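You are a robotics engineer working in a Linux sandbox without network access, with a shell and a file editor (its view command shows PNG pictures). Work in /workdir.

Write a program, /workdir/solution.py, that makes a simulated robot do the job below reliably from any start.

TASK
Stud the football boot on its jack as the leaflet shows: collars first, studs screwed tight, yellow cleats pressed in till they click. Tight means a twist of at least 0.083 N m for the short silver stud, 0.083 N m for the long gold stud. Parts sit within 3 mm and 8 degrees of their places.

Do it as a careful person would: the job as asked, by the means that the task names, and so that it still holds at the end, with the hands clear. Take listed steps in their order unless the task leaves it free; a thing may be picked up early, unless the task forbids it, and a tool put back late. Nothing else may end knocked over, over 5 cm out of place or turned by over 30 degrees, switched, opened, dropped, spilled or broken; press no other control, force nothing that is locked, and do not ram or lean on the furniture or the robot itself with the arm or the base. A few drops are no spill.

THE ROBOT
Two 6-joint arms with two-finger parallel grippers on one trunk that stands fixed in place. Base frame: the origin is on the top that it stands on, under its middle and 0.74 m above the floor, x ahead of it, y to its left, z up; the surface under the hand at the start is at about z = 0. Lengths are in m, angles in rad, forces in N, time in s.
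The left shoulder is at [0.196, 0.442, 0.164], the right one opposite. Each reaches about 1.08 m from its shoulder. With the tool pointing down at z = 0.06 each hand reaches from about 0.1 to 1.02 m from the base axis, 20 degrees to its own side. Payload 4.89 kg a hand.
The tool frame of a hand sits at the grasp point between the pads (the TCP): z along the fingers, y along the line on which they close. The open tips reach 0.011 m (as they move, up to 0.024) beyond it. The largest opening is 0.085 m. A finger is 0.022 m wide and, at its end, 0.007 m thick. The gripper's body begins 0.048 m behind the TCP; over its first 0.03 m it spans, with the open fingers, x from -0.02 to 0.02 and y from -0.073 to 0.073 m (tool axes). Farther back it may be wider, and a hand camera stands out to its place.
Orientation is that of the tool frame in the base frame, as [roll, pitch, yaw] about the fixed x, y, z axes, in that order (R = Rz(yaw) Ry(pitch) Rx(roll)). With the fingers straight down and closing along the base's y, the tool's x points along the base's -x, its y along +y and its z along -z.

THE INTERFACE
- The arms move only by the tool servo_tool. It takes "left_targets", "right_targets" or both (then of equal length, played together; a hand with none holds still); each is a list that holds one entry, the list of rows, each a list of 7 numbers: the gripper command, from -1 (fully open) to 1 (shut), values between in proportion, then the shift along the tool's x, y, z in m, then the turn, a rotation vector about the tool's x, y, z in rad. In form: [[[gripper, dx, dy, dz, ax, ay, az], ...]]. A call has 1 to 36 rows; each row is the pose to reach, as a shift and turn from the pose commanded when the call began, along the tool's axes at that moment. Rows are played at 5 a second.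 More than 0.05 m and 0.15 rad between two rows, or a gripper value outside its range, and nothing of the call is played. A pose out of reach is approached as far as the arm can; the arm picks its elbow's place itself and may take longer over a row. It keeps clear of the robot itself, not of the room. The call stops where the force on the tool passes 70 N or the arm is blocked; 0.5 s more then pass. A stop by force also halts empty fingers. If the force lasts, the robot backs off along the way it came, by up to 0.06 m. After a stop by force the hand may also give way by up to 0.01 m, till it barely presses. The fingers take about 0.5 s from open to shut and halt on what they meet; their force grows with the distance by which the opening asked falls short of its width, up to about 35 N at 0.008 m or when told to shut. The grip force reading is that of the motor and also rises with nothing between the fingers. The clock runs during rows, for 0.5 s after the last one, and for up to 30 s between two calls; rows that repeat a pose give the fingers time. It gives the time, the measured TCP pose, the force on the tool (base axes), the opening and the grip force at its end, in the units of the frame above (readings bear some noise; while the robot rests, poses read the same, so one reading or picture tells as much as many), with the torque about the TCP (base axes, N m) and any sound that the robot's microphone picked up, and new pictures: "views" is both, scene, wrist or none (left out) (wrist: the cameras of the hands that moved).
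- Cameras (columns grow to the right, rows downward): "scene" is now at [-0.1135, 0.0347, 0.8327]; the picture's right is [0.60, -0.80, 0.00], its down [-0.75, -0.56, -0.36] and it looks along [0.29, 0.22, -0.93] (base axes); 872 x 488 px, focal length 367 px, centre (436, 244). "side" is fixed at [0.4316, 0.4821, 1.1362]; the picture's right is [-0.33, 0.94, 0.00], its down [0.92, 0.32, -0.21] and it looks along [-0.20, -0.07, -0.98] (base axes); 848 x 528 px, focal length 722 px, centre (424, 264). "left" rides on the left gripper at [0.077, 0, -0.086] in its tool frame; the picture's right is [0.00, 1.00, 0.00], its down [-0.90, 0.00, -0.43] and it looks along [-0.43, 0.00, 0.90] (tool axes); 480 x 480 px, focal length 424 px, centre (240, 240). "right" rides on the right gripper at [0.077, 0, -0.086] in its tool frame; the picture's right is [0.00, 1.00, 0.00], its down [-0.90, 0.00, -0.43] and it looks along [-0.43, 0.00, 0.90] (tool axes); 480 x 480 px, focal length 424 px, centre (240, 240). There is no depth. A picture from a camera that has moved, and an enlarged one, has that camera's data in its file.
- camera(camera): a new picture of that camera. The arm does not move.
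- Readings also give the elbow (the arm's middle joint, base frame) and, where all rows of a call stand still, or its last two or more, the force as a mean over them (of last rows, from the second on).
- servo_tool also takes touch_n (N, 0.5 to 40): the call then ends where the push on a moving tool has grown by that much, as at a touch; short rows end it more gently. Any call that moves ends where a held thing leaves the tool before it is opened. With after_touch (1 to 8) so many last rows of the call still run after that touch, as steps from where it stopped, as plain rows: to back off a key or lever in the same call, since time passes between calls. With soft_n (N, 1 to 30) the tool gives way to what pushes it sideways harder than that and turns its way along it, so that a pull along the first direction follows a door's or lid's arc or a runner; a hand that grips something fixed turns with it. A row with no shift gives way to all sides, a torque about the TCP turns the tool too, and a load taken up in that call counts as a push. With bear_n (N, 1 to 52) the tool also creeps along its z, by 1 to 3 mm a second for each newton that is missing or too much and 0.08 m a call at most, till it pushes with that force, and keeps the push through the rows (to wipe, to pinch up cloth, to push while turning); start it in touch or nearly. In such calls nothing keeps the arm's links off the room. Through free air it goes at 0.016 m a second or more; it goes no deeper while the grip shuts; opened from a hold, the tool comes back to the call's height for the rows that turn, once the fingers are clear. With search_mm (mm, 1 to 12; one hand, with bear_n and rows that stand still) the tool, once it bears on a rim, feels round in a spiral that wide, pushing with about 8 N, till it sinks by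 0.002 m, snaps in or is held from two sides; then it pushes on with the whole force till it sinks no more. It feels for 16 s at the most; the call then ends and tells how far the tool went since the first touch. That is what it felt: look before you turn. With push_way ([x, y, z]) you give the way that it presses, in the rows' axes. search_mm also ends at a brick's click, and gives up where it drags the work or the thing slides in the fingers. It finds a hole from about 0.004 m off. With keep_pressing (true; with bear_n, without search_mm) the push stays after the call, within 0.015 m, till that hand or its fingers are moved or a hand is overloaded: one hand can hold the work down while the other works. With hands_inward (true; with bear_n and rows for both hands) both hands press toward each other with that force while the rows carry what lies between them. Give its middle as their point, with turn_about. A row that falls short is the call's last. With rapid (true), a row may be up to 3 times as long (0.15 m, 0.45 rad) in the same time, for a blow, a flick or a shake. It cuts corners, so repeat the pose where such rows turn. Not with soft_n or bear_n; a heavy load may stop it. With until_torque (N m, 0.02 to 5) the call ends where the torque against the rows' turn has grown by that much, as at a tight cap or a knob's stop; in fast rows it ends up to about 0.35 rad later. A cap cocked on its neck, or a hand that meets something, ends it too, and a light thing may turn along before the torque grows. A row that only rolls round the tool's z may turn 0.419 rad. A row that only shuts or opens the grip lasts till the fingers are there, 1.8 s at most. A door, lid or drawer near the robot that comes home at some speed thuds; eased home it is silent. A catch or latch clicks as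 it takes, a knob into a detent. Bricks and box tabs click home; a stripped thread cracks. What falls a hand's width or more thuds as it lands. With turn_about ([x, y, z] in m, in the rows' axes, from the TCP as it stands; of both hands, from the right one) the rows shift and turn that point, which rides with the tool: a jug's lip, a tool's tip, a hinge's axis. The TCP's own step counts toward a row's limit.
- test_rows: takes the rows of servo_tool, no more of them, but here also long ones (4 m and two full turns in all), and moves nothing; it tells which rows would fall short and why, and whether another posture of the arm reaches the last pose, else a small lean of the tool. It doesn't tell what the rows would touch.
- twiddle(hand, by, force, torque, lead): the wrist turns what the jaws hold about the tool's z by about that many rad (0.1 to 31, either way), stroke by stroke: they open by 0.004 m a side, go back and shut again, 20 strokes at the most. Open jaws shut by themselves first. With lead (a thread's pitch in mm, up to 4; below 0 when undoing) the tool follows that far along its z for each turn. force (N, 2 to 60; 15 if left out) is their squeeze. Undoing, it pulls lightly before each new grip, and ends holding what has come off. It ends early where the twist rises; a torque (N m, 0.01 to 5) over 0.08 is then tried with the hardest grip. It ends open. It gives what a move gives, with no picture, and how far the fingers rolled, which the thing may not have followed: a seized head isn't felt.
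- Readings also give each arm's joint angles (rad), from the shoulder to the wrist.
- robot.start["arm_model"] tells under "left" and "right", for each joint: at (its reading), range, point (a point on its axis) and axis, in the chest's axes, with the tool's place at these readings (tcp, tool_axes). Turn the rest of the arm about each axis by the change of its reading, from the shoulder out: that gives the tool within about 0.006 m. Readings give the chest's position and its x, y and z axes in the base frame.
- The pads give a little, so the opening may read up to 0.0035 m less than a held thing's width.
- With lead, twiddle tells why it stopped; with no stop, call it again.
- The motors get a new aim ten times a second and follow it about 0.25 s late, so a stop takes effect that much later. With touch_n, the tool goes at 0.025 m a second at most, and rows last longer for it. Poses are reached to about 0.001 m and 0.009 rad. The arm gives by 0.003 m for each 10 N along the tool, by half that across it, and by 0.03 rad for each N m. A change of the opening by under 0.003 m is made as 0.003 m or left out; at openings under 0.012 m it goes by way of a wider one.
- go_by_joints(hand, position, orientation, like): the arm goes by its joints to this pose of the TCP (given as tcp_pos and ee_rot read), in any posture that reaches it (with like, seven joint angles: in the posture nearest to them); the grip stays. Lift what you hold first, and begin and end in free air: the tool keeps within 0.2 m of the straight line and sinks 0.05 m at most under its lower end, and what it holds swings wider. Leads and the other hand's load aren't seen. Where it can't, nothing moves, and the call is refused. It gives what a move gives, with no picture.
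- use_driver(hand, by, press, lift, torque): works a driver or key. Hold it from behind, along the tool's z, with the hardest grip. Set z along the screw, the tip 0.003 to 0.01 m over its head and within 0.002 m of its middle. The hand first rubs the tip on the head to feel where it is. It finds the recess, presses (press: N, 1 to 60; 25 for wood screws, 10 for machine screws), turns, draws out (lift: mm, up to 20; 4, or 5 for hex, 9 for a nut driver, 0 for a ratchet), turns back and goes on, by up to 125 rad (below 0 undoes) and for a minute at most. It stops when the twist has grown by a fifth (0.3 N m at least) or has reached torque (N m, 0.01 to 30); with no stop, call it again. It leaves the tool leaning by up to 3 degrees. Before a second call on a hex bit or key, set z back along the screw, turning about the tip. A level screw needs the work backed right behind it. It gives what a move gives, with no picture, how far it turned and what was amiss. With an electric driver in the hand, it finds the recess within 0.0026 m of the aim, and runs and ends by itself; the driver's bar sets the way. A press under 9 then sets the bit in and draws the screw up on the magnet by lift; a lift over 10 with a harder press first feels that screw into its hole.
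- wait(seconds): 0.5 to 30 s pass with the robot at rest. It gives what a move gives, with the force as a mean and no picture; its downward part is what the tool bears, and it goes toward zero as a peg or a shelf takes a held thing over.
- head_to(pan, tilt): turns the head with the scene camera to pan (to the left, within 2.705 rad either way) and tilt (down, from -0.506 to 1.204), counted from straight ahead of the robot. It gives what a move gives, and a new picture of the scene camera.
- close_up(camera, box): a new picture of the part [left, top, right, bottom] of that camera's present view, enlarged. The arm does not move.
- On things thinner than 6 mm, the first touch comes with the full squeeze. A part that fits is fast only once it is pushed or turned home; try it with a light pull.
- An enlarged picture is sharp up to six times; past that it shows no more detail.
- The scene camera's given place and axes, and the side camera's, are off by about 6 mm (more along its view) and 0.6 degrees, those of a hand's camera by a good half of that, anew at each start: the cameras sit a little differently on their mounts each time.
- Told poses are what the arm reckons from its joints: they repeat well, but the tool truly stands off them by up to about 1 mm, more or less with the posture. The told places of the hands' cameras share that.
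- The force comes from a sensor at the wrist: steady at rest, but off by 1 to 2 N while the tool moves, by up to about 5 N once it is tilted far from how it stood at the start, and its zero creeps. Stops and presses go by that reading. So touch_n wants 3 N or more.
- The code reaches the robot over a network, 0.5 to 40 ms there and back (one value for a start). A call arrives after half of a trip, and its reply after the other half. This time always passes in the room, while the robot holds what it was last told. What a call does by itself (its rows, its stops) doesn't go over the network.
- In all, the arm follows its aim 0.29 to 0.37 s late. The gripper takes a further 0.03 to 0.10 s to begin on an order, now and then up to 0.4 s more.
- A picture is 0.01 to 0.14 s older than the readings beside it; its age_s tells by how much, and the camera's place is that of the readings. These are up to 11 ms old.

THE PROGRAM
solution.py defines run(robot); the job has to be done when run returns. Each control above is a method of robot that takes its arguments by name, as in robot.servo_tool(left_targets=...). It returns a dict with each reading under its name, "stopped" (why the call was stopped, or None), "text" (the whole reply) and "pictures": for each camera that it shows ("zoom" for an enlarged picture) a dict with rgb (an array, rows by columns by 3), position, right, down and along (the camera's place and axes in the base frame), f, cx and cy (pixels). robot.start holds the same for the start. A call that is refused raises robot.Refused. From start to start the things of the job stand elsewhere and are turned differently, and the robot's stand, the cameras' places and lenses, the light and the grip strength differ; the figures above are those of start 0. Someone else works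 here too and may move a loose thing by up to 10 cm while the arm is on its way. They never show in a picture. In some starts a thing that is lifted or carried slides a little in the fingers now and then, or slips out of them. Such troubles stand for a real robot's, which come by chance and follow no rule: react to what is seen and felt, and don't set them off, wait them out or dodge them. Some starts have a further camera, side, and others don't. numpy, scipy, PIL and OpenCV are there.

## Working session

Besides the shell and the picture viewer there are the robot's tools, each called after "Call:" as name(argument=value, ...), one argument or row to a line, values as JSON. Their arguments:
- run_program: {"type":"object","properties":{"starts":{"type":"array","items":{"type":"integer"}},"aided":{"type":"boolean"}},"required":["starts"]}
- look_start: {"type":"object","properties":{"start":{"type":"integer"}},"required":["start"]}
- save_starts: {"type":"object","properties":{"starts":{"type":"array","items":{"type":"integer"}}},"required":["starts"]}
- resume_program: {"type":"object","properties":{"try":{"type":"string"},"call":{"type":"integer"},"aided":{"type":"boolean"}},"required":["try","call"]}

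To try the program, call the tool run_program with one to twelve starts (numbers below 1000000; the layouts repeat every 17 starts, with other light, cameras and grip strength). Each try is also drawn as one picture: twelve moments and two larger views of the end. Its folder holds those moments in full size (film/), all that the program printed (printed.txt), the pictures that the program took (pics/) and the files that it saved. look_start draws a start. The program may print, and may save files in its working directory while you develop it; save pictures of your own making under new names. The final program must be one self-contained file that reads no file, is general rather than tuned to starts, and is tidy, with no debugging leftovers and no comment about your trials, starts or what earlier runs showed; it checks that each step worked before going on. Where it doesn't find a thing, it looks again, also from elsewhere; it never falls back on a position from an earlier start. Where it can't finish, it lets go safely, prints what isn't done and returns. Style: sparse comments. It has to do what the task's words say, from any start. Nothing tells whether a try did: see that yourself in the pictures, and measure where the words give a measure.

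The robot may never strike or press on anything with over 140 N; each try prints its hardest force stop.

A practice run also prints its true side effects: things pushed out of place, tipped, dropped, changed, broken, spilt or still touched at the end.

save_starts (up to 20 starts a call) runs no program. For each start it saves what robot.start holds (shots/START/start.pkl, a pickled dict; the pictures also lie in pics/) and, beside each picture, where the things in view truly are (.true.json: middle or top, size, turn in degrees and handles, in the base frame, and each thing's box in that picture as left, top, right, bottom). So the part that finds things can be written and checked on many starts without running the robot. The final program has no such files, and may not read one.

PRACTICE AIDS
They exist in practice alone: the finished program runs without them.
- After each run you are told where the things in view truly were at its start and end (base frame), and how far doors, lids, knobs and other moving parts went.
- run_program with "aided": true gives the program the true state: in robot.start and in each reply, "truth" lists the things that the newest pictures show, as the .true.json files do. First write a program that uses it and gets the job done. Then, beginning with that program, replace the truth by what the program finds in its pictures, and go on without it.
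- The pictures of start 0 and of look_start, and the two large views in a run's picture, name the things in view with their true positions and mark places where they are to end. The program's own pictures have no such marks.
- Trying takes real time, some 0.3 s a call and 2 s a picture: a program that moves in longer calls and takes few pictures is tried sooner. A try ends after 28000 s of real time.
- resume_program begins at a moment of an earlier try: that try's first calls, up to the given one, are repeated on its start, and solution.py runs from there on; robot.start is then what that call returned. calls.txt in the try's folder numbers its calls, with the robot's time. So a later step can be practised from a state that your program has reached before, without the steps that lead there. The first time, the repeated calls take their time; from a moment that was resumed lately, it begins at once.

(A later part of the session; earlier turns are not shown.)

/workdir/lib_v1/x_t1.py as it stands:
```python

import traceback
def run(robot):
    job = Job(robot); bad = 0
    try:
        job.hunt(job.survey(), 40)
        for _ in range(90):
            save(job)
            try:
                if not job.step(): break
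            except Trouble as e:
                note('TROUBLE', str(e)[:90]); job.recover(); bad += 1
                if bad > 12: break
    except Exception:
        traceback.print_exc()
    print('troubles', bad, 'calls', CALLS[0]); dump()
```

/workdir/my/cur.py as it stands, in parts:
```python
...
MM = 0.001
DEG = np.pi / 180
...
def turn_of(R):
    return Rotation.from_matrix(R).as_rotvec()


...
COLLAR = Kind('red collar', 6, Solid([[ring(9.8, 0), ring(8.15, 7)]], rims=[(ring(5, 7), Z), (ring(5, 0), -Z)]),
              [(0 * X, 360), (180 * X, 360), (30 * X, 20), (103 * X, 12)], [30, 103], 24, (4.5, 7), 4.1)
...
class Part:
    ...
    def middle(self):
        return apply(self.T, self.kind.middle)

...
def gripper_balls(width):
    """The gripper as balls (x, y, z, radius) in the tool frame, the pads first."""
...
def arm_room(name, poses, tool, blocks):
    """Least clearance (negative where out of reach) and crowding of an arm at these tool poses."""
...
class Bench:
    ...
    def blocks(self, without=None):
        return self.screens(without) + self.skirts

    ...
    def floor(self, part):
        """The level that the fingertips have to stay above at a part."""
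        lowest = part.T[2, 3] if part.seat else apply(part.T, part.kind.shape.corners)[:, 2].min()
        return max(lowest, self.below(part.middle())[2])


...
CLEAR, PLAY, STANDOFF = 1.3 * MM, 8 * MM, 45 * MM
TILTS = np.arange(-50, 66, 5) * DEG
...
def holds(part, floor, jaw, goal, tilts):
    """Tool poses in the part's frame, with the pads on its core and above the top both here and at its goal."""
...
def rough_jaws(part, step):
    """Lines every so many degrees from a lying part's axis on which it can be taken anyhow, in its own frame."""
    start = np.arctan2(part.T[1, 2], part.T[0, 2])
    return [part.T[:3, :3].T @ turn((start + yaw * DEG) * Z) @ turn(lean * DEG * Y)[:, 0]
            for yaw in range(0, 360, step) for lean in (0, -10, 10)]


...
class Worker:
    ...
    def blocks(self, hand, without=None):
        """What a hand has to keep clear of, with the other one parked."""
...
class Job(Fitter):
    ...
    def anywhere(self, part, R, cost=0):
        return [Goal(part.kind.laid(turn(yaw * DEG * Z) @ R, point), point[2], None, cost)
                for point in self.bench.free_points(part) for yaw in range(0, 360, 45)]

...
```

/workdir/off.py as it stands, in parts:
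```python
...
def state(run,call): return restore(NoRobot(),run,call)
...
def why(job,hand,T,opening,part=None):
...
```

```bash
cd /workdir && cat lib/k_carry.py lib/l_fit.py
```

```text
# ---------------------------------------------------------------- carrying

class Carrier(Worker):
    def goals(self, seats, part):
        return [Goal(T, T[2, 3], seat) for seat in seats if part.kind in seat.kinds and self.bench.vacant(seat, part)
                for T in seat.poses()]

    def best_goal(self, hand, grasp, width, goals, blocks):
        tools = np.array([goal.T @ grasp for goal in goals])
        tools[:, 2, 3] += release_pose(goals[0], grasp, width + PLAY)[1]
        costs = way_costs(hand.name, tools, width + PLAY, blocks) + self.effort(hand, tools, 0.5)
        costs += [goal.cost for goal in goals]
        return costs.min(), goals[costs.argmin()]

    def plan(self, part, goals, limit=np.inf, tilts=TILTS, jaws=None):
        """The easiest way to take a part such that it can be put at one of the goals; None if there is none."""
        floor, options, plans = self.bench.floor(part), [], []
        blocks = {hand: self.blocks(hand, part) for hand in self.hands}
        for jaw in (part.kind.jaws if jaws is None else jaws) if goals else ():
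            width, found = np.ptp(part.kind.shape.corners @ jaw), holds(part, floor, jaw, goals[0], tilts)
            tools = np.array([part.T @ grasp for _, grasp in found])
            for hand in self.hands if found else ():
                costs = way_costs(hand.name, tools, width + PLAY, blocks[hand])
                if costs.min() < np.inf:
                    costs += view_costs(tools, part.middle(), blocks[hand]) + self.effort(hand, tools)
                    options += [Plan(cost + own, hand, grasp, width) for cost, (own, grasp) in zip(costs, found)]
        for plan in sorted(options, key=lambda plan: plan.cost)[:80]:
            if plan.cost >= limit or plans and (len(plans) > 3 or plan.cost > plans[0].cost):
                break
            cost = plan.cost + self.best_goal(plan.hand, plan.grasp, plan.width, goals, blocks[plan.hand])[0]
            plans += [plan._replace(cost=cost)] * int(cost < limit)
        return min(plans, key=lambda plan: plan.cost, default=None)

    def places(self, part, R, onward):
        """Free places to lay a part in this attitude, from which it is easily taken on to one of the onward goals."""
        kind = part.kind
        laid = [(kind.laid(turn(yaw * DEG * Z) @ R, p), p[2]) for p in self.bench.free_points(part) for yaw in range(0, 360, 30)]
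        poses, costs = np.array([T for T, _ in laid]), np.full(len(laid), np.inf)
        for hand in self.hands if laid and onward else ():
            blocks, level = self.blocks(hand, part), abs(kind.jaws @ R[2])
            for jaw in kind.jaws[level < level.min() + 0.01][::5 if kind is COLLAR and R[2, 2] > 0.99 else 1]:
                width = np.ptp(kind.shape.corners @ jaw)
                found = holds(Part(kind, poses[0]), laid[0][1], jaw, onward[0], TILTS)
                for own, grasp in sorted(found, key=lambda hold: hold[0])[:3]:
                    own += self.best_goal(hand, grasp, width, onward, blocks)[0]
                    if own < np.inf:
                        costs = np.minimum(costs, own + way_costs(hand.name, poses @ grasp, width + PLAY, blocks))
        return [Goal(*laid[i], None, costs[i] - costs.min()) for i in costs.argsort()[:40] if costs[i] < np.inf]

    def forget(self, part):
        """Has a part looked for anew."""
        self.bench.parts.remove(part)
        self.lost.append(part.middle())

    def recheck(self, hand, part, view=None):
        """Measures a part anew in a close picture."""
        view = view or hand.zoom(part.middle(), 0.03)
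        view.screens += self.bench.screens(part)
        spins = (0,) if part.kind is COLLAR else range(-30, 30, 10) if part.seat and part.kind in STUDS else (0, -8, 8)
        poses = [pose(part.T[:3, 3], turn(spin * DEG * Z) @ part.T[:3, :3]) for spin in spins]
        if part.kind is COLLAR and not part.seat:
            poses.append(COLLAR.laid(np.eye(3), self.bench.below(part.middle())))
        seen = Part(part.kind, locate(part.kind.shape, poses, view, 0.005, part.kind.spread)[1])
        astray = part.seat and (norm((seen.T - part.seat.T)[:2, 3]) > 2.5 * MM or seen.T[2, 2] < 0.985)
        shown = seen.shows(view)
        note('recheck', part.kind.name[:7], np.round(np.multiply(getattr(seen, 'stat', 0), 100)), (seen.T - part.T)[:3, 3] / MM, gap(seen.T, part.T)[1] / DEG)
        if astray or not shown:
            self.forget(part)
            raise Trouble(f'a {part.kind.name} is not where it should be')
        part.T = seen.T

    def take(self, part, goals, **ways):
        """Shuts a hand on a part; gives that hand, or None if no grasp suits the goals."""
        plan = self.plan(part, goals, **ways)
        for _ in range(4):
            if plan is None:
                return None
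            hand, before = plan.hand, back(part.T @ plan.grasp, STANDOFF)
            self.trying = (hand.name, part.T @ plan.grasp)
            self.travel(hand, before, plan.width + PLAY)
            self.trying = None
            self.recheck(hand, part)
            plan = self.plan(part, goals, **ways)
            if plan and plan.hand is hand and np.dot(gap(before, back(part.T @ plan.grasp, STANDOFF)), (1, 0.05)) < 0.03:
                break
        else:
            raise Trouble('no steady grasp')
        tool = part.T @ plan.grasp
        self.trying = (hand.name, tool)
        self.travel(hand, back(tool, STANDOFF), plan.width + PLAY)
        hand.go(back(tool, 0.018), 0.015)
        if hand.feel(tool):
            if gap(hand.at(), tool)[0] > 3 * MM:
                raise Trouble('the fingers met something')
            hand.go(shifted(hand.aim, MM * Z))
        hand.clasp(plan.width)
        note('pick', hand.name, 'cost', plan.cost, 'tilt', np.arcsin(tool[2, 0]) / DEG, 'w', plan.width / MM, hand.width() / MM, hand.read('ft_force'))
        if hand.empty():
            self.forget(part)
            raise Trouble('the fingers shut on nothing')
        hand.part, hand.hold, hand.source = part, inverse(hand.at()) @ part.T, Goal(part.T, self.bench.floor(part), part.seat)
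        hand.hold[1, 3], part.seat, self.trying = inverse(plan.grasp)[1, 3], None, None
        return hand

    def check_hold(self, hand, view):
        """Measures how the part sits in the fingers, but for its distance from the camera."""
        part, tool = hand.part, hand.at()
        held, shape, fits = tool @ hand.hold, part.kind.shape, []
        middle = apply(held, part.kind.middle)
        near, ray = view.around(middle, 0.028, 0.2 * MM), unit(middle - view.eye)
        across = unit(np.cross(tool[:3, 1], ray))
        axes = np.c_[across, np.cross(ray, across), ray]
        for spin, slide in itertools.product((0, -15, 15, 30) if part.kind in STUDS else (0,), (0, -2, 2, -4, 4)):
            T = shifted(held, slide * MM * across) @ pose(R=turn(spin * DEG * Z))
            T = refine([(shape, near)], T, [MM, 0.5 * MM, 0, 0.03, 0.08, 0.03], axes, (8, 5, 3, 2))
            fits.append((match(shape, T, near) - np.dot(gap(T @ pose(R=turn(-spin * DEG * Z)), held), (10, 0.1)), T))
        part.T = max(fits, key=lambda fit: fit[0])[1]
        hold = inverse(tool) @ part.T
        note('hold', match(shape, part.T, near), (hold - hand.hold)[:3, 3] / MM, turn_of(hold[:3, :3] @ hand.hold[:3, :3].T) / DEG, hand.width() / MM)
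        hand.hold = hold

    def find_seat(self, hand, seat, view):
        """How far a seat is from where it was taken to be, across the line of sight."""
        view.screens.append(hand.part.block())
        place = seat.below or seat
        quality, T = locate(seat.mark, [place.T], view, 0.003, [2 * MM, 2 * MM, 0, 0, 0, 0])
        shift, ray = T[:3, 3] - place.T[:3, 3], unit(T[:3, 3] - view.eye)
        note('seat', quality, (shift - shift @ ray * ray) / MM)
        if seat.below:
            self.recheck(hand, self.bench.on(seat.below), view)
        return (shift - shift @ ray * ray) * (quality > 0.6)

    def aim(self, hand, goals):
        """Brings the held part near the best goal; gives that, the tool's pose for it and how far this is raised."""
        part, opening = hand.part, hand.width() + PLAY
        for _ in range(3):
            cost, goal = self.best_goal(hand, inverse(hand.hold), hand.width(), goals, self.blocks(hand))
            if cost == np.inf:
                break
            first, lift = release_pose(goal, inverse(hand.hold), opening)
            self.trying = (hand.name, first)
            self.travel(hand, back(shifted(first, RISE * Z), STANDOFF))
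            if goal.seat is None:
                return goal, first, lift
            view = hand.zoom([goal.T[:3, 3], apply(hand.aim @ hand.hold, part.kind.middle)], 0.025)
            self.check_hold(hand, view)
            shift = self.find_seat(hand, goal.seat, view)
            spins = [shifted(goal.T, shift) @ pose(R=turn(spin * DEG * Z)) for spin in range(-40, 41, 2)
                     if spin == 0 or part.kind is not CLEAT]
            goal = goal._replace(T=min(spins, key=lambda T: gap(T, part.T)[1]), floor=goal.floor + shift[2])
            tool, lift = release_pose(goal, inverse(hand.hold), opening)
            if gap(tool, first)[1] < 0.1:
                return goal, tool, lift
        raise Trouble('no room to put the part')

    def lower(self, hand, tool, depth):
        """Lowers a part this deep into its seat; where it bears on the rim, tries again a little aside."""
        for T in probes(tool):
            above = shifted(T, (depth + 2.5 * MM) * Z)
            hand.go(above, 0.02)
            idle = hand.bear(above)
            push = hand.bear(shifted(T, max(depth - 3.5 * MM, -0.5 * MM) * Z)) - idle
            note('probe', (T - tool)[:3, 3] / MM, push, (hand.at() - hand.aim)[:3, 3] / MM)
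            if push < 4:
                return T
            hand.go(above)
        raise Trouble('a part does not go into its seat')

    def release(self, hand, goal):
        part = hand.part
        part.T, part.seat, hand.part = goal.T, goal.seat, None
        hand.grip(hand.width() + PLAY)
        hand.go(back(hand.aim, STANDOFF), 0.015)
        return part

    def put(self, hand, goals):
        """Puts the held part at one of the goals, and looks that it is there."""
        goal, tool, lift = self.aim(hand, goals)
        if goal.seat:
            hand.bear(shifted(self.lower(hand, tool, hand.part.kind.depth - lift), -0.5 * MM * Z))
        else:
            hand.go(shifted(tool, RISE * Z), 0.015)
            hand.feel(tool)
        note('put', 'lift', lift / MM, (hand.at() - tool)[:3, 3] / MM, hand.read('ft_force'), 'tilt', np.arcsin(tool[2, 0]) / DEG, goal.T[:3, 3] / MM)
        part = self.release(hand, goal)
        if goal.seat:
            self.recheck(hand, part)
        else:
            self.forget(part)
        self.trying = None
        return part


# --------------------------------------------------------------- fastening

TIGHT = 0.083
FLAT, ACROSS, CORNERS = 60 * DEG, 13 * MM, 15 * MM
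THREAD_TURN = 37


class Spanner:
    """A hand that holds a stud by its flats and turns it stroke by stroke."""

    def __init__(self, hand, goal, blocks):
        self.hand, self.seat, self.width = hand, goal.seat, hand.width()
        self.tool = pose(goal.T[:3, 3] + (tip_of(ACROSS) + 2.3 * MM) * Z, upright(hand.aim))
        rolls = np.arange(-360, 361, 5) * DEG
        stuck = rolls[arm_room(hand.name, rolled(self.tool, rolls), gripper_balls(0.02), blocks)[0] < MM]
        self.low, self.high = stuck[stuck < 0].max() + 10 * DEG, stuck[stuck > 0].min() - 10 * DEG
        if self.high - self.low < FLAT + 0.7:
            raise Trouble('no room to turn a stud')
        self.angle, self.flats, self.planes = 0.0, 0.0, []
        self.mark_plane()

    def stroke(self, angle, **options):
        """Rolls forward and counts how far the stud followed; tells whether a torque stopped it."""
        stopped = self.hand.roll(angle, **options)
        T = self.hand.at()
        self.angle += (turn_of(self.tool[:3, :3].T @ T[:3, :3])[2] - self.angle + 0.3) % (2 * np.pi) - 0.3
        lag = FLAT / 2 - np.arccos(np.clip(self.hand.width() - self.width + ACROSS, ACROSS, CORNERS) / CORNERS)
        self.seat.turned += self.angle - lag - self.flats
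        self.flats = self.angle - lag
        self.mark_plane()
        return stopped

    def mark_plane(self):
        """The stud's axis lies in the plane between the shut pads."""
        T = self.hand.at()
        self.planes.append([*T[:2, 1], T[:2, 1] @ (T - self.tool)[:2, 3]])

    def back_round(self):
        """Opens, and goes back to the first flats in reach, centred on the stud."""
        planes = np.vstack([self.planes[-4:], 0.2 * X, 0.2 * Y])
        axis = shifted(self.tool, [*np.linalg.lstsq(planes[:, :2], planes[:, 2], rcond=None)[0], 0])
        self.flats = self.low + (self.flats - self.low) % FLAT
        self.hand.grip(CORNERS + 4.5 * MM)
        self.hand.roll(self.flats - self.angle)
        self.hand.go(rolled(axis, [self.flats])[0])
        self.angle = self.flats

    def run_down(self):
        """One long stroke; tells whether the twist rose."""
        self.back_round()
        self.hand.clasp(ACROSS)
        self.mark_plane()
        return self.stroke(self.high - self.angle, until_torque=0.06)

    def tighten(self):
        """Turns slowly till the pads ride up the corners; gives the most twist that the stud stood at rest."""
        self.back_round()
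        zero, most = self.hand.twist(), 0.0
        self.hand.clasp(ACROSS)
        for _ in range(min(9, int((self.high - self.angle) / 0.1))):
            self.stroke(0.1)
            most = max(most, self.hand.twist() - zero)
            note('  tight', int(most * 1000), self.hand.width() / MM, self.seat.turned)
            if most > 1.6 * TIGHT or self.angle - self.flats > 0.1:
                break
        return most


class Fitter(Carrier):
    def start_stud(self, hand, goals):
        """Sets the held stud in an insert and turns it till the thread has taken; gives its goal."""
        rolls, grasp = np.arange(-0.3, 2.3, 0.25), inverse(hand.hold)
        tools = [T for goal in goals for T in rolled(shifted(goal.T, 3 * MM * Z) @ grasp, rolls)]
        free = arm_room(hand.name, tools, gripper_balls(0.02), self.blocks(hand))[0].reshape(len(goals), -1).min(1)
        goal, tool, _ = self.aim(hand, [goal._replace(cost=5 * (clear < MM)) for goal, clear in zip(goals, free)])
        tip = -hand.part.kind.depth * Z
        for T in probes(pose(apply(goal.T, tip) - upright(tool) @ apply(hand.hold, tip), upright(tool))):
            hand.go(shifted(T, RISE * Z), 0.02)
            idle = hand.bear(hand.aim)
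            for _ in range(2):
                hand.push(idle + 3.5, T[2, 3])
                note('  set', (hand.at() - T)[:3, 3] / MM, hand.read('mean force')[2] - idle)
                hand.roll(0.6)
                hand.bear(hand.aim)
            if hand.tug():
                goal.seat.turned = 1.2
                return goal
        raise Trouble('a stud does not take the thread')

    def screw(self, hand, goal):
        """Screws a stud whose thread has taken down tight."""
        part, hand.part = hand.part, None
        part.T, part.seat = goal.T, goal.seat
        spanner, twists = Spanner(hand, goal, self.blocks(hand, part)), []
        for _ in range(40):
            if twists or spanner.run_down():
                twist = spanner.tighten()
                twists += [twist] * int(twist > 0.6 * TIGHT)
            if len(twists) > 2 or max(twists, default=0) > 1.3 * TIGHT or goal.seat.turned > 1.5 * THREAD_TURN:
                break
        note('screwed', np.array(twists) * 1000, goal.seat.turned, spanner.low / DEG, spanner.high / DEG)
        hand.grip(CORNERS + 4.5 * MM)
        hand.go(back(hand.aim, STANDOFF), 0.015)
        if max(twists, default=0) < 1.05 * TIGHT or goal.seat.turned < 0.85 * THREAD_TURN:
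            raise Trouble('a stud does not go down tight')
        goal.seat.fast = True

    def press(self, hand, cleat):
        """Pushes a cleat that stands in its slot home with the shut fingertips."""
        top = pose(apply(cleat.T, (cleat.kind.shape.corners[:, 2].max() + tip_of(0)) * Z), upright(hand.aim))
        hand.grip(0)
        hand.go(shifted(top, 5 * MM * Z), 0.02)
        hand.push(hand.bear(hand.aim) + 50, top[2, 3] - 0.025)
        cleat.seat.fast = hand.clicked()
        note('pressed', cleat.seat.fast, (hand.at() - top)[:3, 3] / MM, hand.read('mean force'))
        hand.go(back(top, STANDOFF), 0.015)
        if not cleat.seat.fast:
            raise Trouble('a cleat does not click')

    def fit(self, seats):
        """Fastens a stud or a cleat in one of these seats: one that stands there, or else one from the holder."""
        kind = seats[0].kinds[0]
        begun = [part for part in self.bench.parts if part.seat in seats]
        ways = dict(tilts=[0], jaws=kind.jaws[1::2])
        plans = [(self.plan(part, self.goals(seats, part), **ways), part)
                 for part in begun or self.bench.parts if part.kind is kind and not part.seat.fast]
        part = min(plans, key=lambda plan: plan[0].cost if plan[0] else np.inf)[1]
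        note('=== fit', kind.name, bool(begun))
        goals = self.goals(seats, part)
        hand = self.take(part, goals, **ways)
        if not hand:
            self.forget(part)
            raise Trouble(f'a {kind.name} is out of reach')
        if not (begun and hand.tug()):
            hand.lift()
            if kind is CLEAT:
                self.press(hand, self.put(hand, goals))
            else:
                self.screw(hand, self.start_stud(hand, goals))
        elif kind is CLEAT:
            self.release(hand, hand.source).seat.fast = True
        else:
            self.screw(hand, hand.source._replace(T=hand.source.seat.T))
        self.trying = None
```

```bash
cd /workdir && cat lib/m_job.py lib/x_dev.py lib/x_t1.py off.py dl.py zs.py an2.py
```

```text
# ----------------------------------------------------------------- the job

AWKWARD, PATIENCE = 8, 30


class Job(Fitter):
    def look_round(self, point):
        """Looks for a part where it was last, and then round there."""
        spot, known = self.bench.below(point) + 6 * MM * Z, len(self.bench.parts)
        self.inspect(spot)
        if len(self.bench.parts) == known:
            self.hunt([self.wide(self.overlook(spot, 0.36))], 5)

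    def search(self):
        """Looks over the bench again from other places, and then into what these didn't show."""
        bench, (x, y) = self.bench, self.chance.uniform(-0.05, 0.03, 2)
        ys = [T[1, 3] for T in (bench.holder, bench.tray)]
        views = self.sweep(np.linspace(max(ys) + 0.07, min(ys) - 0.1, 4) + y, (0.22 + x, 0.39 + x), 0)
        self.hunt(views, 16)
        hidden = bench.below(ground(*BENCH, 0.02, 0.02).reshape(-1, 3).astype(float)) + 6 * MM * Z
        hidden = hidden[(np.min([block.distance(hidden) for block in bench.screens()], 0) > 4 * MM)
                        & (norm(hidden - bench.boot[:3, 3], axis=1) < 0.4)]
        for _ in range(8):
            for view in views:
                hidden = hidden[~view.sees(hidden, 10, bench.screens())]
            if not (len(hidden) and bench.missing()):
                break
            with suppress(Trouble):
                views = [self.wide(self.overlook(self.chance.choice(hidden), 0.3))]
                self.hunt(views, 3)
        if bench.missing():
            self.troubles += 5
            raise Trouble(f'a {bench.missing()[0].name} was not found')

    def move_on(self, parts, seats):
        """Takes the handiest of some loose parts to a seat, or else lays one such that this can be done next."""
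        plans = [(self.plan(part, self.goals(seats, part), AWKWARD), part) for part in parts if not part.stages()]
        plans = [(plan.cost, part) for plan, part in plans if plan]
        part = min(plans, key=lambda plan: plan[0])[1] if plans else parts[0]
        goals = self.goals(seats, part)
        note('---', part.kind.name, part.middle() / MM, 'direct' if plans else 'relay', len(part.stages()))
        for R in part.stages():
            goals = self.places(part, R, goals)
        hand = self.take(part, goals, limit=AWKWARD + 1)
        if not hand:
            goals = self.places(part, part.T[:3, :3], goals) or self.anywhere(part, part.T[:3, :3])
            hand = (self.take(part, goals) or self.take(part, goals, jaws=rough_jaws(part, 180))
                    or self.take(part, goals, jaws=rough_jaws(part, 15)))
        if not hand:
            self.forget(part)
            raise Trouble(f'a {part.kind.name} is out of reach')
        hand.lift()
        self.put(hand, goals)

    def anywhere(self, part, R, cost=0):
        return [Goal(part.kind.laid(turn(yaw * DEG * Z) @ R, point), point[2], None, cost)
                for point in self.bench.free_points(part) for yaw in range(0, 360, 45)]

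    def set_down(self, hand):
        """Puts the held part back where it came from, or else on a free place."""
        source = [hand.source] * (hand.source.seat not in self.bench.seats)
        self.put(hand, source + self.anywhere(hand.part, hand.source.T[:3, :3], 3))

    def step(self):
        """Does the next thing; tells whether there was any."""
        bench = self.bench
        if bench is None:
            self.hunt(self.survey(), 40)
            return True
        loose = [part for part in bench.parts if part.seat is None]
        unfinished = [seat for seat in bench.seats if seat.kinds != (COLLAR,) and not seat.fast]
        if holding := [hand for hand in self.hands if hand.part]:
            self.set_down(holding[0])
        elif self.lost:
            self.look_round(self.lost.pop())
        elif lying := [part for part in loose if part.kind is not COLLAR]:
            self.move_on(lying, bench.stands)
        elif loose:
            self.move_on(loose, bench.seats)
        elif bench.missing():
            self.search()
        elif unfinished:
            self.fit([seat for seat in unfinished if seat.kinds == unfinished[0].kinds])
        else:
            return False
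        return True

    def recover(self):
        """After a trouble: notes what was tried and what was lost, and frees the empty hands."""
        self.troubles += 1
        self.shunned += [self.trying] * (self.trying is not None)
        self.trying = None
        for hand in self.hands:
            if hand.part and hand.empty():
                hand.part.T = hand.at() @ hand.hold
                self.forget(hand.part)
                hand.part = None
            with suppress(Trouble):
                if not (hand.part or hand.empty()) and hand.opening < hand.width() - 2 * MM:
                    hand.grip(hand.width() + PLAY)
                here, behind = arm_room(hand.name, [hand.aim, back(hand.aim, STANDOFF)], hand.balls(), self.blocks(hand))[0]
                if here < 0.015 and behind > max(here, 0) and not hand.part:
                    hand.go(back(hand.aim, STANDOFF), 0.015)

    def clear_away(self):
        """Lets go of what is held, and takes the hands out of the way."""
        for _, hand in itertools.product(range(3), sorted(self.hands, key=lambda hand: hand.part is None)):
            try:
                if hand.part:
                    self.set_down(hand)
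                self.park(hand)
            except Trouble:
                self.recover()

    def undone(self):
        if self.bench is None:
            return ['everything: the holder, the tray or the boot was not found']
        left = [seat.kinds[0] for seat in self.bench.seats
                if not (self.bench.on(seat) if seat.kinds == (COLLAR,) else seat.fast)]
        return [f'{left.count(kind)} of {kind.count} {kind.name}s' for kind in KINDS if kind in left]

    def work(self):
        for _ in range(200):
            save(self)  # DEV
            try:
                if self.troubles >= PATIENCE or not self.step():
                    break
            except Trouble as trouble:
                note('TROUBLE', str(trouble)[:90])
                self.recover()
        self.clear_away()
        undone = self.undone()
        print('Not done: ' + ', '.join(undone) if undone else 'The boot is studded.')


def run(robot):
    Job(robot).work()

import pickle, time, os, sys
np.set_printoptions(precision=4, suppress=True, linewidth=200)
LOG = []; TAG = ['']; LAST_REPLY = [None]; CALLS = [0]; TRACE = []
class Spy:
    def __init__(self, robot): self._r = robot; self.start = robot.start; self.Refused = robot.Refused
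    def __getattr__(self, k):
        f = getattr(self._r, k)
        def g(**a):
            CALLS[0] += 1; LAST_REPLY[0] = r = f(**a)
            TRACE.append(dict(n=CALLS[0], name=k, args=a, reply={q: v for q, v in r.items() if q not in ('pictures', 'truth')}, tag=TAG[0])); return r
        return g
_init = Hand.__init__
def init(self, robot, name): _init(self, robot if isinstance(robot, Spy) else Spy(robot), name)
Hand.__init__ = init
_look = Hand.look
def look(self, box=None):
    v = _look(self, box)
    LOG.append(dict(tag=TAG[0], hand=self.name, png=cv2.imencode('.png', v.rgb)[1], T=v.T, f=v.f, centre=v.centre, tool=self.at(), mount=self.mount,
                    opening=self.width(), box=box, t=self.reading['time'], call=CALLS[0], truth=LAST_REPLY[0].get('truth'), view=v))
    return v
Hand.look = look
def dump(**k):
    pickle.dump(dict(log=[{**e, 'view': None, 'screens': [b.__dict__ for b in e['view'].screens] if e['box'] is not None else []} for e in LOG], trace=TRACE, **k), open('log.pkl', 'wb'))
_play = Hand.play
def play(self, poses, openings=None, **o):
    start = self.aim; n = len(TRACE)
    r = _play(self, poses, openings, **o)
    TRACE[n].update(start=start, poses=poses, result=r, hand=self.name)
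    return r
Hand.play = play

def note(*a):
    line = ' '.join(x if isinstance(x, str) else np.array2string(np.round(x, 1), separator=',').replace(' ', '') if isinstance(x, np.ndarray) else '%.2f' % x if isinstance(x, float) else str(x) for x in a)
    with open('notes.txt', 'a') as f: f.write('%d %s\n' % (CALLS[0], line))
class Pk(pickle.Pickler):
    def persistent_id(self, o):
        if isinstance(o, Spy): return 'ROBOT'
        return NAMES.get(id(o))
class Uk(pickle.Unpickler):
    def persistent_load(self, k): return self.robot if k == 'ROBOT' else GLOBALS[k]
INSERT = BORE
GLOBALS = globals()
NAMES = {id(v): k for k, v in list(GLOBALS.items()) if k != "INSERT" if isinstance(v, (Kind, Outline, Solid)) or k == 'MOUNT' or isinstance(v, type) and v.__module__ == Hand.__module__}
def save(job, label=''):
    keep = [h.reading for h in job.hands]
    for h in job.hands: h.reading = {k: v for k, v in h.reading.items() if k not in ('pictures', 'truth')}
    with open('state_%d.pkl' % CALLS[0], 'wb') as f: Pk(f).dump(job)
    note('STATE', label, 't', float(max(h.reading['time'] for h in job.hands)))
def restore(robot, run, call):
    u = Uk(open('/workdir/runs/%s/state_%d.pkl' % (run, call), 'rb')); u.robot = Spy(robot); CALLS[0] = call
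    return u.load()
def truth(job, word=''):
    return [(x['centre'], x['yaw'], x['tilt']) for x in LAST_REPLY[0].get('truth', []) if word in x['name']]

import traceback
def run(robot):
    job = Job(robot)
    try:
        job.work()
    except Exception:
        traceback.print_exc()
    print('troubles', job.troubles, 'calls', CALLS[0]); dump()
import sys,pickle,time,mk
open('/workdir/my/cur.py','w').write(mk.lib()+open('/workdir/lib/x_dev.py').read())
sys.path.insert(0,'/workdir/my')
import cur
from cur import *
cur.note=lambda *a:None
class NoRobot:
    start={}; Refused=KeyError
cur.INSERT=cur.BORE
def state(run,call): return restore(NoRobot(),run,call)
def names(job,hand):
    b=job.bench; N={id(TABLE):'table'}
    for n,L in (('trunk',TRUNK),('fix',b.fixtures),('other',b.others),('parked',PARKED[job.other(hand).name])):
        for i,x in enumerate(L): N[id(x)]=f'{n}{i}'
    return N
def why(job,hand,T,opening,part=None):
    N=names(job,hand); tool=gripper_balls(opening); q=joints(hand.name,[T])
    if joint_room(q)[0]<0: return 'joint '+str(q[0].round(1))
    B=arm_balls(hand.name,q,tool)[0]; out=[]
    for k in job.blocks(hand,part):
        d=k.distance(B[:,:3])-B[:,3]
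        if d.min()<.0035: out.append('%s:b%d:%.0f'%(N.get(id(k),'part'),d.argmin(),d.min()/MM))
    own=arm_room(hand.name,[T],tool,[])[0][0]
    return ' '.join(out)+(' own%.0f'%(own/MM) if own<.004 else '')
import pickle,cv2,numpy as np,glob
np.set_printoptions(precision=4,suppress=True,linewidth=200)
def data(f):
    d=pickle.load(open(f if f.endswith('pkl') else glob.glob(f'/workdir/runs/{f}')[-1]+'/log.pkl','rb'))
    for e in d['log']:
        if 'pic' in e and e['pic']['rgb'].ndim<3: e['pic']['rgb']=cv2.imdecode(e['pic']['rgb'],1)
    return d
def sheet(ims,out,cols,scale=1.0):
    h=max(i.shape[0] for i in ims);w=max(i.shape[1] for i in ims);g=[]
    for i in ims:
        c=np.zeros((h,w,3),np.uint8);c[:i.shape[0],:i.shape[1]]=i[:,:,::-1] if i.ndim==3 else i[:,:,None]
        g.append(cv2.resize(c,None,fx=scale,fy=scale,interpolation=cv2.INTER_AREA))
    while len(g)%cols: g.append(np.zeros_like(g[0]))
    cv2.imwrite('/workdir/my/'+out,np.vstack([np.hstack(g[k:k+cols]) for k in range(0,len(g),cols)]))
import mk
open('/workdir/my/cur.py','w').write(mk.lib())
import sys; sys.path.insert(0,'/workdir/my')
from cur import *
NOM=pose((0.077,0,-0.086),np.array([[0,1,0],[-np.cos(.4445),0,-np.sin(.4445)],[-np.sin(.4445),0,np.cos(.4445)]]).T)
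def view(e,mount=NOM,local=False):
    c=e['pic']; return View(c['rgb'],mount if local else e['tool']@mount,c['f'],(c['cx']-.5,c['cy']-.5))
def draw(v,items,k=1):
    im=cv2.resize(v.rgb,None,fx=k,fy=k,interpolation=cv2.INTER_CUBIC).copy()
    for it in items:
        sh,T=it[:2]
        for p in drawn(sh,T,v)[1]: cv2.circle(im,tuple(np.rint((p+.5)*k-.5).astype(int).tolist()),0 if k<2 else 1,it[2] if len(it)>2 else (0,255,0),-1)
    return im
def load(f):
    d=pickle.load(open(sorted(glob.glob(f'/workdir/runs/{f}'))[-1]+'/log.pkl','rb'))
    for e in d['log']: e['v']=View(cv2.imdecode(e['png'],1),e['T'],e['f'],e['centre'])
    return d
from dl import *
import sys
def shots(run,calls,out='a.png',cols=4,scale=.7):
    d=load(run); ims=[]
    for c in calls:
        e=min(d['log'],key=lambda e:abs(e['call']-c)); im=e['v'].rgb.copy(); cv2.putText(im,str(e['call']),(5,25),0,.8,(255,255,0),2); ims.append(im)
    return ims
if __name__=='__main__':
    ims=[]
    for a in sys.argv[1:]:
        r,c=a.split(':'); ims+=shots(r,map(int,c.split(',')))
    sheet(ims,'a.png',min(len(ims),5),.62 if len(ims)>4 else .8)
from tr import *
import sys
d=load(sys.argv[1]); a,b=int(sys.argv[2]),int(sys.argv[3])
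for t in d['trace']:
    if a<=t['n']<=b:
        r=t['reply']; h=t.get('hand')
        if h:
            T=t['poses'][-1]
            print(t['n'],h,len(t['poses']),'to',(T[:3,3]/MM).round(),'z',T[:3,2].round(2),'at',(np.array(r[h+'_tcp_pos'])/MM).round(),'q',np.array(r[h+'_joint angles']).round(2),'F',np.array(r[h+'_ft_force']).round(),'w',r[h+'_gripper_width'],str(t['result'])[:40], '|', ' | '.join(l for l in r['text'].split('\n') if not l.startswith(('left','right_','right j','time','chest','head','stops','hardest')))[:200])
        else: print(t['n'],t['name'],t['args'] if t['name']!='servo_tool' else '')
```

```bash
cd /workdir && for s in 24 29 31; do echo "== $s"; cat runs/024_start$s/printed.txt | tail -8; done; echo; awk '$1>=1020' runs/024_start24/notes.txt | cut -c1-170 | head -60
```

```text
== 24
Not done: 1 of 2 long gold studs, 2 of 2 yellow cleats
troubles 32 calls 1627
== 29
Not done: 4 of 4 short silver studs, 2 of 2 long gold studs, 2 of 2 yellow cleats
troubles 30 calls 767
== 31
Not done: 6 of 6 red collars, 4 of 4 short silver studs, 2 of 2 long gold studs, 2 of 2 yellow cleats
troubles 30 calls 327

1020   set [0.4,0.6,4.9] 6.71
1085   tight 40 12.80 37.35
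1089   tight 50 12.80 37.45
1093   tight 50 12.80 37.55
1097   tight 83 13.20 37.59
1101   tight 100 13.20 37.69
1105   tight 120 13.60 37.72
1105 screwed [120.] 37.72 -100.00 230.00
1107 STATE  t 1880.50
1107 === fit long gold stud False
1110 recheck long go [83.,22.,11.,60.,100.] [0.1,-0.1,0.] 0.07
1114 pick right cost 2.73 tilt 0.00 w 12.99 12.80 [0.2,0.1,0.5]
1118 hold 0.79 [-0.1,-0.1,-0.1] [0.1,0.4,0.8] 12.80
1118 seat 0.94 [1.1,-0.,-0.5]
1118 recheck red col [87.,25.,71.,42.,100.] [0.5,-0.3,-0.] 3.34
1125   set [0.3,0.6,5.9] 7.12
1127   set [-0.1,-0.2,5.6] 7.42
1131 TROUBLE no room to turn a stud
1133 STATE  t 1920.30
1133 === fit long gold stud True
1135 recheck long go [84.,28.,14.,63.,100.] [2.8,0.3,0.] 6.87
1135 TROUBLE a long gold stud is not where it should be
1135 STATE  t 1924.60
1148 STATE  t 1949.70
1150 resync 1.84
1179 resync 1.29
1234 TROUBLE a long gold stud was not found
1234 STATE  t 2139.60
1330 TROUBLE a long gold stud was not found
1330 STATE  t 2363.80
1433 TROUBLE a long gold stud was not found
1433 STATE  t 2587.60
1473 resync 1.24
1523 TROUBLE a long gold stud was not found
1523 STATE  t 2793.50
1625 TROUBLE a long gold stud was not found
1625 STATE  t 3031.00
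```

```bash
cd /workdir && awk '$1>=330' runs/024_start29/notes.txt | cut -c1-150 | head -90
```

```text
332 recheck yellow  [84.,28.,10.,84.,100.] [0.2,-0.,0.] 0.23
336 pick right cost 3.04 tilt 0.00 w 20.00 19.90 [0.1,0.7,0.4]
340 put lift 0.00 [0.1,-0.,0.3] [0.6,0.4,1.4] tilt -0.11 [358.1,-22.2,20.2]
342 STATE  t 672.40
344 found yellow  [358.2,-25.4,20.3] lean 90.00 False
344 STATE  t 674.80
344 --- yellow cleat [358.2,-25.4,20.3] direct 0
348 resync 1.76
349 recheck yellow  [87.,24.,9.,86.,100.] [0.8,0.1,0.] 0.32
353 pick left cost 5.23 tilt 65.00 w 20.00 19.60 [0.6,1.2,1.4]
357 hold 0.71 [-0.4,0.1,-0.3] [0.9,-0.4,0.7] 19.60
357 seat 0.94 [1.9,-0.4,-0.4]
360 probe [0.,0.,0.] 1.80 [0.2,-0.3,0.2]
361 put lift 4.18 [0.2,-0.3,-0.3] [0.5,0.,2.4] tilt -24.24 [356.1,-64.8,15.6]
364 recheck yellow  [89.,24.,8.,66.,100.] [0.5,0.3,-0.] 0.20
364 STATE  t 717.60
364 --- short silver stud [382.9,161.7,6.5] relay 0
367 recheck short s [72.,32.,-0.,7.,100.] [0.7,0.1,0.] 0.01
371 pick left cost 4.83 tilt 20.00 w 22.00 21.60 [0.1,-0.8,1.6]
375 put lift 0.00 [0.8,0.3,-0.2] [-0.1,-0.7,1.6] tilt 20.00 [143.8,110.7,6.5]
377 STATE  t 747.40
379 found short s [144.6,110.5,6.5] lean 90.00 False
379 STATE  t 749.60
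379 --- short silver stud [144.6,110.5,6.5] direct 0
382 recheck short s [74.,30.,-0.,7.,100.] [0.2,-0.4,0.] 0.42
386 pick left cost 4.57 tilt 65.00 w 15.00 14.90 [0.2,0.,1.1]
388 TROUBLE stopped in row 8 (left hand): the held thing left the tool; the commanded pose is now the 
388 STATE  t 770.50
393 found short s [212.4,37.5,6.5] lean 90.00 False
393 STATE  t 777.50
393 --- short silver stud [212.4,37.5,6.5] relay 0
396 recheck short s [67.,31.,-1.,6.,100.] [-0.4,-0.1,0.] 0.21
400 pick left cost 2.96 tilt 0.00 w 15.00 14.90 [-0.1,-0.2,2.3]
402 TROUBLE stopped in row 10 (left hand): the held thing left the tool; the commanded pose is now the
402 STATE  t 799.20
413 STATE  t 822.80
413 --- red collar [295.2,440.9,19.5] direct 0
416 recheck red col [90.,26.,75.,41.,100.] [0.5,-0.2,0.] 0.74
420 pick left cost 3.39 tilt 15.15 w 19.60 18.00 [0.1,-0.6,1.1]
423 hold 0.87 [-0.,-0.,-0.] [0.4,-0.8,0.1] 18.00
423 seat 0.97 [0.1,-0.1,0.]
426 probe [0.,0.,0.] -0.01 [0.7,0.2,-0.]
427 put lift 0.00 [0.7,0.1,0.3] [-0.9,-0.6,4.3] tilt 16.07 [288.9,234.2,118.]
430 recheck red col [93.,27.,62.,36.,100.] [0.6,0.2,0.] 1.84
430 STATE  t 858.00
430 --- red collar [295.6,340.9,19.5] direct 0
433 recheck red col [92.,26.,69.,37.,100.] [-0.1,-0.,0.] 1.00
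437 pick left cost 3.53 tilt 14.33 w 19.60 18.40 [-0.2,-0.7,1.8]
440 hold 0.90 [-0.3,0.,-0.2] [0.6,-1.5,0.3] 18.40
440 seat 0.97 [-0.3,-0.2,-0.1]
443 probe [0.,0.,0.] -0.01 [-0.1,0.5,0.2]
444 put lift 0.66 [-0.1,0.4,-0.1] [-0.7,-0.8,3.6] tilt 16.63 [322.7,234.2,117.9]
447 recheck red col [93.,26.,63.,35.,100.] [0.1,0.5,0.] 2.36
447 STATE  t 887.80
447 --- red collar [235.1,341.1,19.5] direct 0
450 recheck red col [91.,24.,61.,36.,100.] [0.6,-0.6,0.] 0.84
454 pick left cost 3.90 tilt 24.83 w 19.60 17.50 [0.1,-1.2,1.4]
457 hold 0.88 [-0.2,0.,-0.2] [0.8,0.3,0.2] 17.50
457 seat 0.96 [-0.8,0.1,0.]
460 probe [0.,0.,0.] -0.16 [0.1,0.8,-0.5]
461 put lift 0.64 [0.1,0.8,-0.6] [-0.8,-1.2,1.4] tilt 24.78 [331.7,124.2,118.]
464 recheck red col [94.,24.,40.,24.,100.] [0.3,0.7,0.] 0.35
464 STATE  t 917.60
464 --- red collar [235.1,441.,19.5] direct 0
467 recheck red col [92.,28.,70.,39.,100.] [0.1,-0.2,-0.] 0.75
471 pick left cost 3.94 tilt -20.33 w 19.60 17.50 [-0.6,-1.1,1.6]
475 hold 0.89 [-0.,0.1,-0.] [-0.7,1.1,0.5] 17.50
475 seat 0.97 [-0.4,0.2,-0.1]
478 probe [0.,0.,0.] 0.00 [0.1,0.4,-0.]
479 put lift 0.00 [0.1,0.3,0.4] [-1.5,-0.9,4.1] tilt -21.40 [279.7,124.,117.9]
482 recheck red col [92.,25.,63.,41.,100.] [0.1,0.4,-0.] 1.11
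482 STATE  t 955.90
482 --- red collar [234.2,391.7,19.5] direct 0
485 recheck red col [88.,21.,74.,41.,100.] [0.6,-0.1,0.] 0.69
489 pick left cost 4.03 tilt 25.15 w 19.60 18.00 [0.2,-0.8,1.4]
492 hold 0.89 [-0.2,-0.,-0.1] [0.1,1.2,0.2] 18.00
492 seat 0.96 [-0.,-0.5,0.]
495 probe [0.,0.,0.] 0.02 [0.2,0.3,-0.]
496 put lift 0.00 [0.2,0.2,0.2] [0.3,0.2,3.8] tilt 23.88 [329.2,73.7,118.]
499 recheck red col [87.,20.,84.,48.,100.] [0.5,0.4,0.] 1.43
499 STATE  t 985.00
499 --- red collar [276.1,392.3,11.5] direct 0
502 recheck red col [89.,26.,75.,43.,100.] [0.5,-0.3,0.] 1.15
506 pick left cost 4.44 tilt 20.27 w 19.60 18.00 [-0.3,-0.8,1.4]
509 hold 0.89 [0.1,-0.,0.] [1.,-1.,0.6] 18.00
509 seat 0.96 [0.3,-0.2,0.]
512 probe [0.,0.,0.] 9.96 [0.4,0.6,3.5]
516 probe [-0.7,1.1,0.] 10.04 [0.2,0.2,3.3]
520 probe [0.7,-1.1,0.] 0.77 [0.,0.8,-0.]
521 put lift 0.00 [0.4,-0.3,-0.] [-1.3,-0.2,2.8] tilt 20.99 [286.5,73.9,118.]
```

```bash
cd /workdir && awk '$1>=522' runs/024_start29/notes.txt | cut -c1-150 | head -30; echo; awk '$1>=522' runs/024_start29/notes.txt | grep -c "out of reach"; echo; awk '$1>=100' runs/024_start31/notes.txt | cut -c1-150 | tail -22 | head -12; python3 zs.py 024_start29:405,540,600 024_start31:300 024_start24:1135
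```

```text
524 recheck red col [88.,23.,82.,46.,100.] [0.4,-0.2,0.] 1.30
524 STATE  t 1023.60
606 TROUBLE a short silver stud was not found
606 STATE  t 1206.30
610 resync 1.53
668 resync 2.36
704 TROUBLE a short silver stud was not found
704 STATE  t 1407.10
752 found short s [282.5,1.5,6.5] lean 90.00 False
752 STATE  t 1501.50
752 --- short silver stud [282.5,1.5,6.5] relay 0
752 TROUBLE a short silver stud is out of reach
752 STATE  t 1501.50
753 found short s [282.5,1.6,6.5] lean 90.00 False
753 STATE  t 1501.50
753 --- short silver stud [282.5,1.6,6.5] relay 0
753 TROUBLE a short silver stud is out of reach
753 STATE  t 1501.50
754 found short s [282.5,1.6,6.5] lean 90.00 False
754 STATE  t 1501.50
754 --- short silver stud [282.5,1.6,6.5] relay 0
754 TROUBLE a short silver stud is out of reach
754 STATE  t 1501.50
755 found short s [282.5,1.6,6.5] lean 90.00 False
755 STATE  t 1501.50
755 --- short silver stud [282.5,1.6,6.5] relay 0
755 TROUBLE a short silver stud is out of reach
755 STATE  t 1501.50
756 found short s [282.5,1.6,6.5] lean 90.00 False
756 STATE  t 1501.50

14

322 TROUBLE a yellow cleat is out of reach
322 STATE  t 593.60
323 found yellow  [371.4,140.3,4.3] lean 90.00 False
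323 STATE  t 593.60
323 --- yellow cleat [371.4,140.3,4.3] relay 0
323 TROUBLE a yellow cleat is out of reach
323 STATE  t 593.60
324 found yellow  [371.4,140.3,4.3] lean 90.00 False
324 STATE  t 593.60
324 --- yellow cleat [371.4,140.3,4.3] relay 0
324 TROUBLE a yellow cleat is out of reach
324 STATE  t 593.60
```

View /workdir/my/a.png

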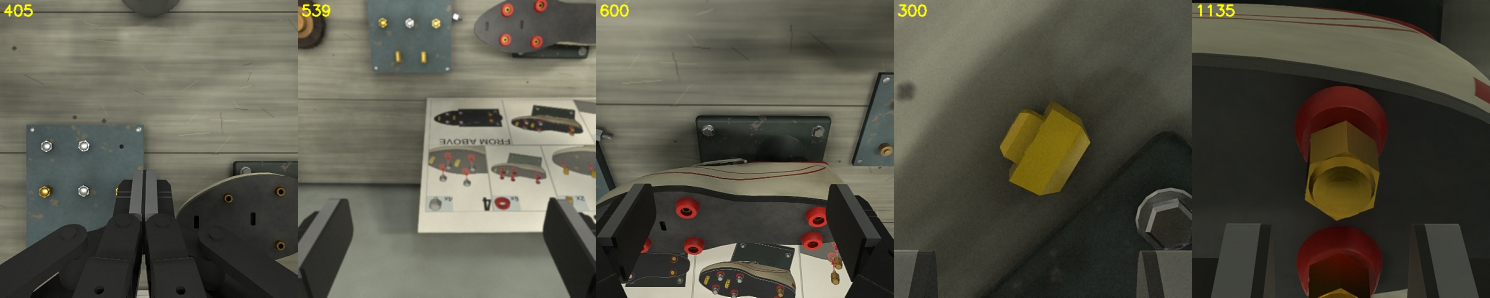

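```bash
cd /workdir && ls runs/024_start31/state_* runs/024_start29/state_* | tr '\n' ' ' | cut -c1-1500; echo; cat pl6.py; cat > r1.py <<'E'
from off import *
import collections
for run,call in (('024_start31',323),('024_start29',753)):
    job=state(run,call); b=job.bench
    part=[p for p in b.parts if p.seat is None and p.kind is not COLLAR]
    print(run,[(p.kind.name,p.middle()) for p in part], 'boot',b.boot[:3,3],turn_of(b.boot[:3,:3])/DEG,'holder',b.holder[:3,3],turn_of(b.holder[:3,:3])/DEG)
    for i,o in enumerate(b.others): print('  other',i,o.low,o.high)
    if not part: continue
    part=part[0]; print(part.T)
    goals=job.anywhere(part,part.T[:3,:3]); floor=b.floor(part)
    res=[]
    for jaw in rough_jaws(part,15):
        w=np.ptp(part.kind.shape.corners@jaw)
        for own,g in holds(part,floor,jaw,goals[0],TILTS):
            for hand in job.hands:
                T=part.T@g
                c=arm_room(hand.name,[T],gripper_balls(w+PLAY),job.blocks(hand,part))[0][0]
                res.append((c,hand,T,w))
    res.sort(key=lambda r:-r[0])
    for c,hand,T,w in res[:6]: print('%.1f'%(c/MM),hand.name,T[:3,2].round(2),T[:3,1].round(2),'%.1f'%(w/MM),why(job,hand,T,w+PLAY,part))
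E
python3 r1.py
```

```text
runs/024_start29/state_0.pkl runs/024_start29/state_107.pkl runs/024_start29/state_125.pkl runs/024_start29/state_138.pkl runs/024_start29/state_140.pkl runs/024_start29/state_156.pkl runs/024_start29/state_158.pkl runs/024_start29/state_171.pkl runs/024_start29/state_173.pkl runs/024_start29/state_190.pkl runs/024_start29/state_203.pkl runs/024_start29/state_205.pkl runs/024_start29/state_221.pkl runs/024_start29/state_234.pkl runs/024_start29/state_236.pkl runs/024_start29/state_253.pkl runs/024_start29/state_262.pkl runs/024_start29/state_267.pkl runs/024_start29/state_280.pkl runs/024_start29/state_282.pkl runs/024_start29/state_298.pkl runs/024_start29/state_310.pkl runs/024_start29/state_312.pkl runs/024_start29/state_329.pkl runs/024_start29/state_342.pkl runs/024_start29/state_344.pkl runs/024_start29/state_364.pkl runs/024_start29/state_377.pkl runs/024_start29/state_379.pkl runs/024_start29/state_388.pkl runs/024_start29/state_393.pkl runs/024_start29/state_402.pkl runs/024_start29/state_413.pkl runs/024_start29/state_430.pkl runs/024_start29/state_447.pkl runs/024_start29/state_464.pkl runs/024_start29/state_482.pkl runs/024_start29/state_499.pkl runs/024_start29/state_524.pkl runs/024_start29/state_606.pkl runs/024_start29/state_704.pkl runs/024_start29/state_752.pkl runs/024_start29/state_753.pkl runs/024_start29/state_754.pkl runs/024_start29/state_755.pkl runs/024_start29/state_756.pkl runs/024_start29/state_757.pkl runs/024_start29/state_758.pkl runs/024_start

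exec(open('pl3.py').read().split("if __name__")[0])
def sweep(job,hand,T,opening):
    rolls=np.arange(-350,351,10)*DEG
    stuck=arm_room(hand.name,[T@pose(R=turn(r*Z)) for r in rolls],gripper_balls(opening),job.blocks(hand))[0]<MM
    if stuck[35]: return 0
    return round((rolls[stuck&(rolls>0)].min()-rolls[stuck&(rolls<0)].max())/DEG-20)
for S in map(int,sys.argv[1:]):
    job,b=world(S); PL={}; out=[]
    for part in b.parts:
        if part.kind is COLLAR or part.seat: continue
        goals=job.goals(b.stands,part); p=job.plan(part,goals,8)
        if p: out.append('D'); continue
        if part.kind not in PL: PL[part.kind]=job.places(part,part.T[:3,:3],goals)
        q=job.plan(part,PL[part.kind]); r=q or job.plan(part,PL[part.kind],jaws=rough_jaws(part))
        out.append('%s%.0f'%('' if q else 'R',r.cost) if r else 'NONE %s %s'%(part.kind.name[:6],part.middle().round(3)))
    b.parts=[Part(s.kinds[0],s.T,s) for s in b.seats[:12]]; sw=[]
    for part in b.parts[6:]:
        res=[]
        for hand in job.hands:
            hand.part=part
            res.append(max(sweep(job,hand,pose(part.T[:3,3]+.0265*Z,down(a)),.02) for a in (0,1.5,3,4.5))); hand.part=None
        sw.append('%d/%d'%tuple(res))
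    print(S,' '.join(out),'|',' '.join(sw),flush=True)
024_start31 [] boot [0.3053 0.1599 0.    ] [-0.    -0.     0.327] holder [ 0.2959 -0.0895 -0.    ] [-0.     -0.     -0.0511]
  other 0 [ 0.4368 -0.5768 -0.003 ] [ 0.6364 -0.3632  0.2691]
  other 1 [ 0.4358 -0.068  -0.003 ] [0.6409 0.3687 0.2683]
  other 2 [ 0.6409 -1.5     0.    ] [0.9409 1.5    1.5   ]
  other 3 [ 0.2628 -0.3271 -0.005 ] [ 0.3238 -0.2799  0.047 ]
  other 4 [ 0.3387 -0.4649 -0.005 ] [ 0.3793 -0.4134  0.0681]
  other 5 [ 0.13   -1.5095  0.    ] [ 1.     -0.5095  0.28  ]
  other 6 [0.13   0.8095 0.    ] [1.     1.8095 0.28  ]
024_start29 [] boot [0.3061 0.1602 0.    ] [-0.     -0.      0.2016] holder [ 0.2942 -0.0894 -0.    ] [-0.     -0.      0.1012]
  other 0 [ 0.4292 -0.0658 -0.003 ] [0.6309 0.3703 0.2711]
  other 1 [ 0.4342 -0.5762 -0.003 ] [ 0.6342 -0.3621  0.2703]
  other 2 [ 0.6342 -1.5     0.    ] [0.9342 1.5    1.5   ]
  other 3 [ 0.2694 -0.329  -0.005 ] [ 0.3317 -0.2807  0.0469]
  other 4 [ 0.3357 -0.4625 -0.005 ] [ 0.3941 -0.4128  0.0699]
  other 5 [ 0.13   -1.5094  0.    ] [ 1.     -0.5094  0.28  ]
  other 6 [0.13   0.8109 0.    ] [1.     1.8109 0.28  ]
```

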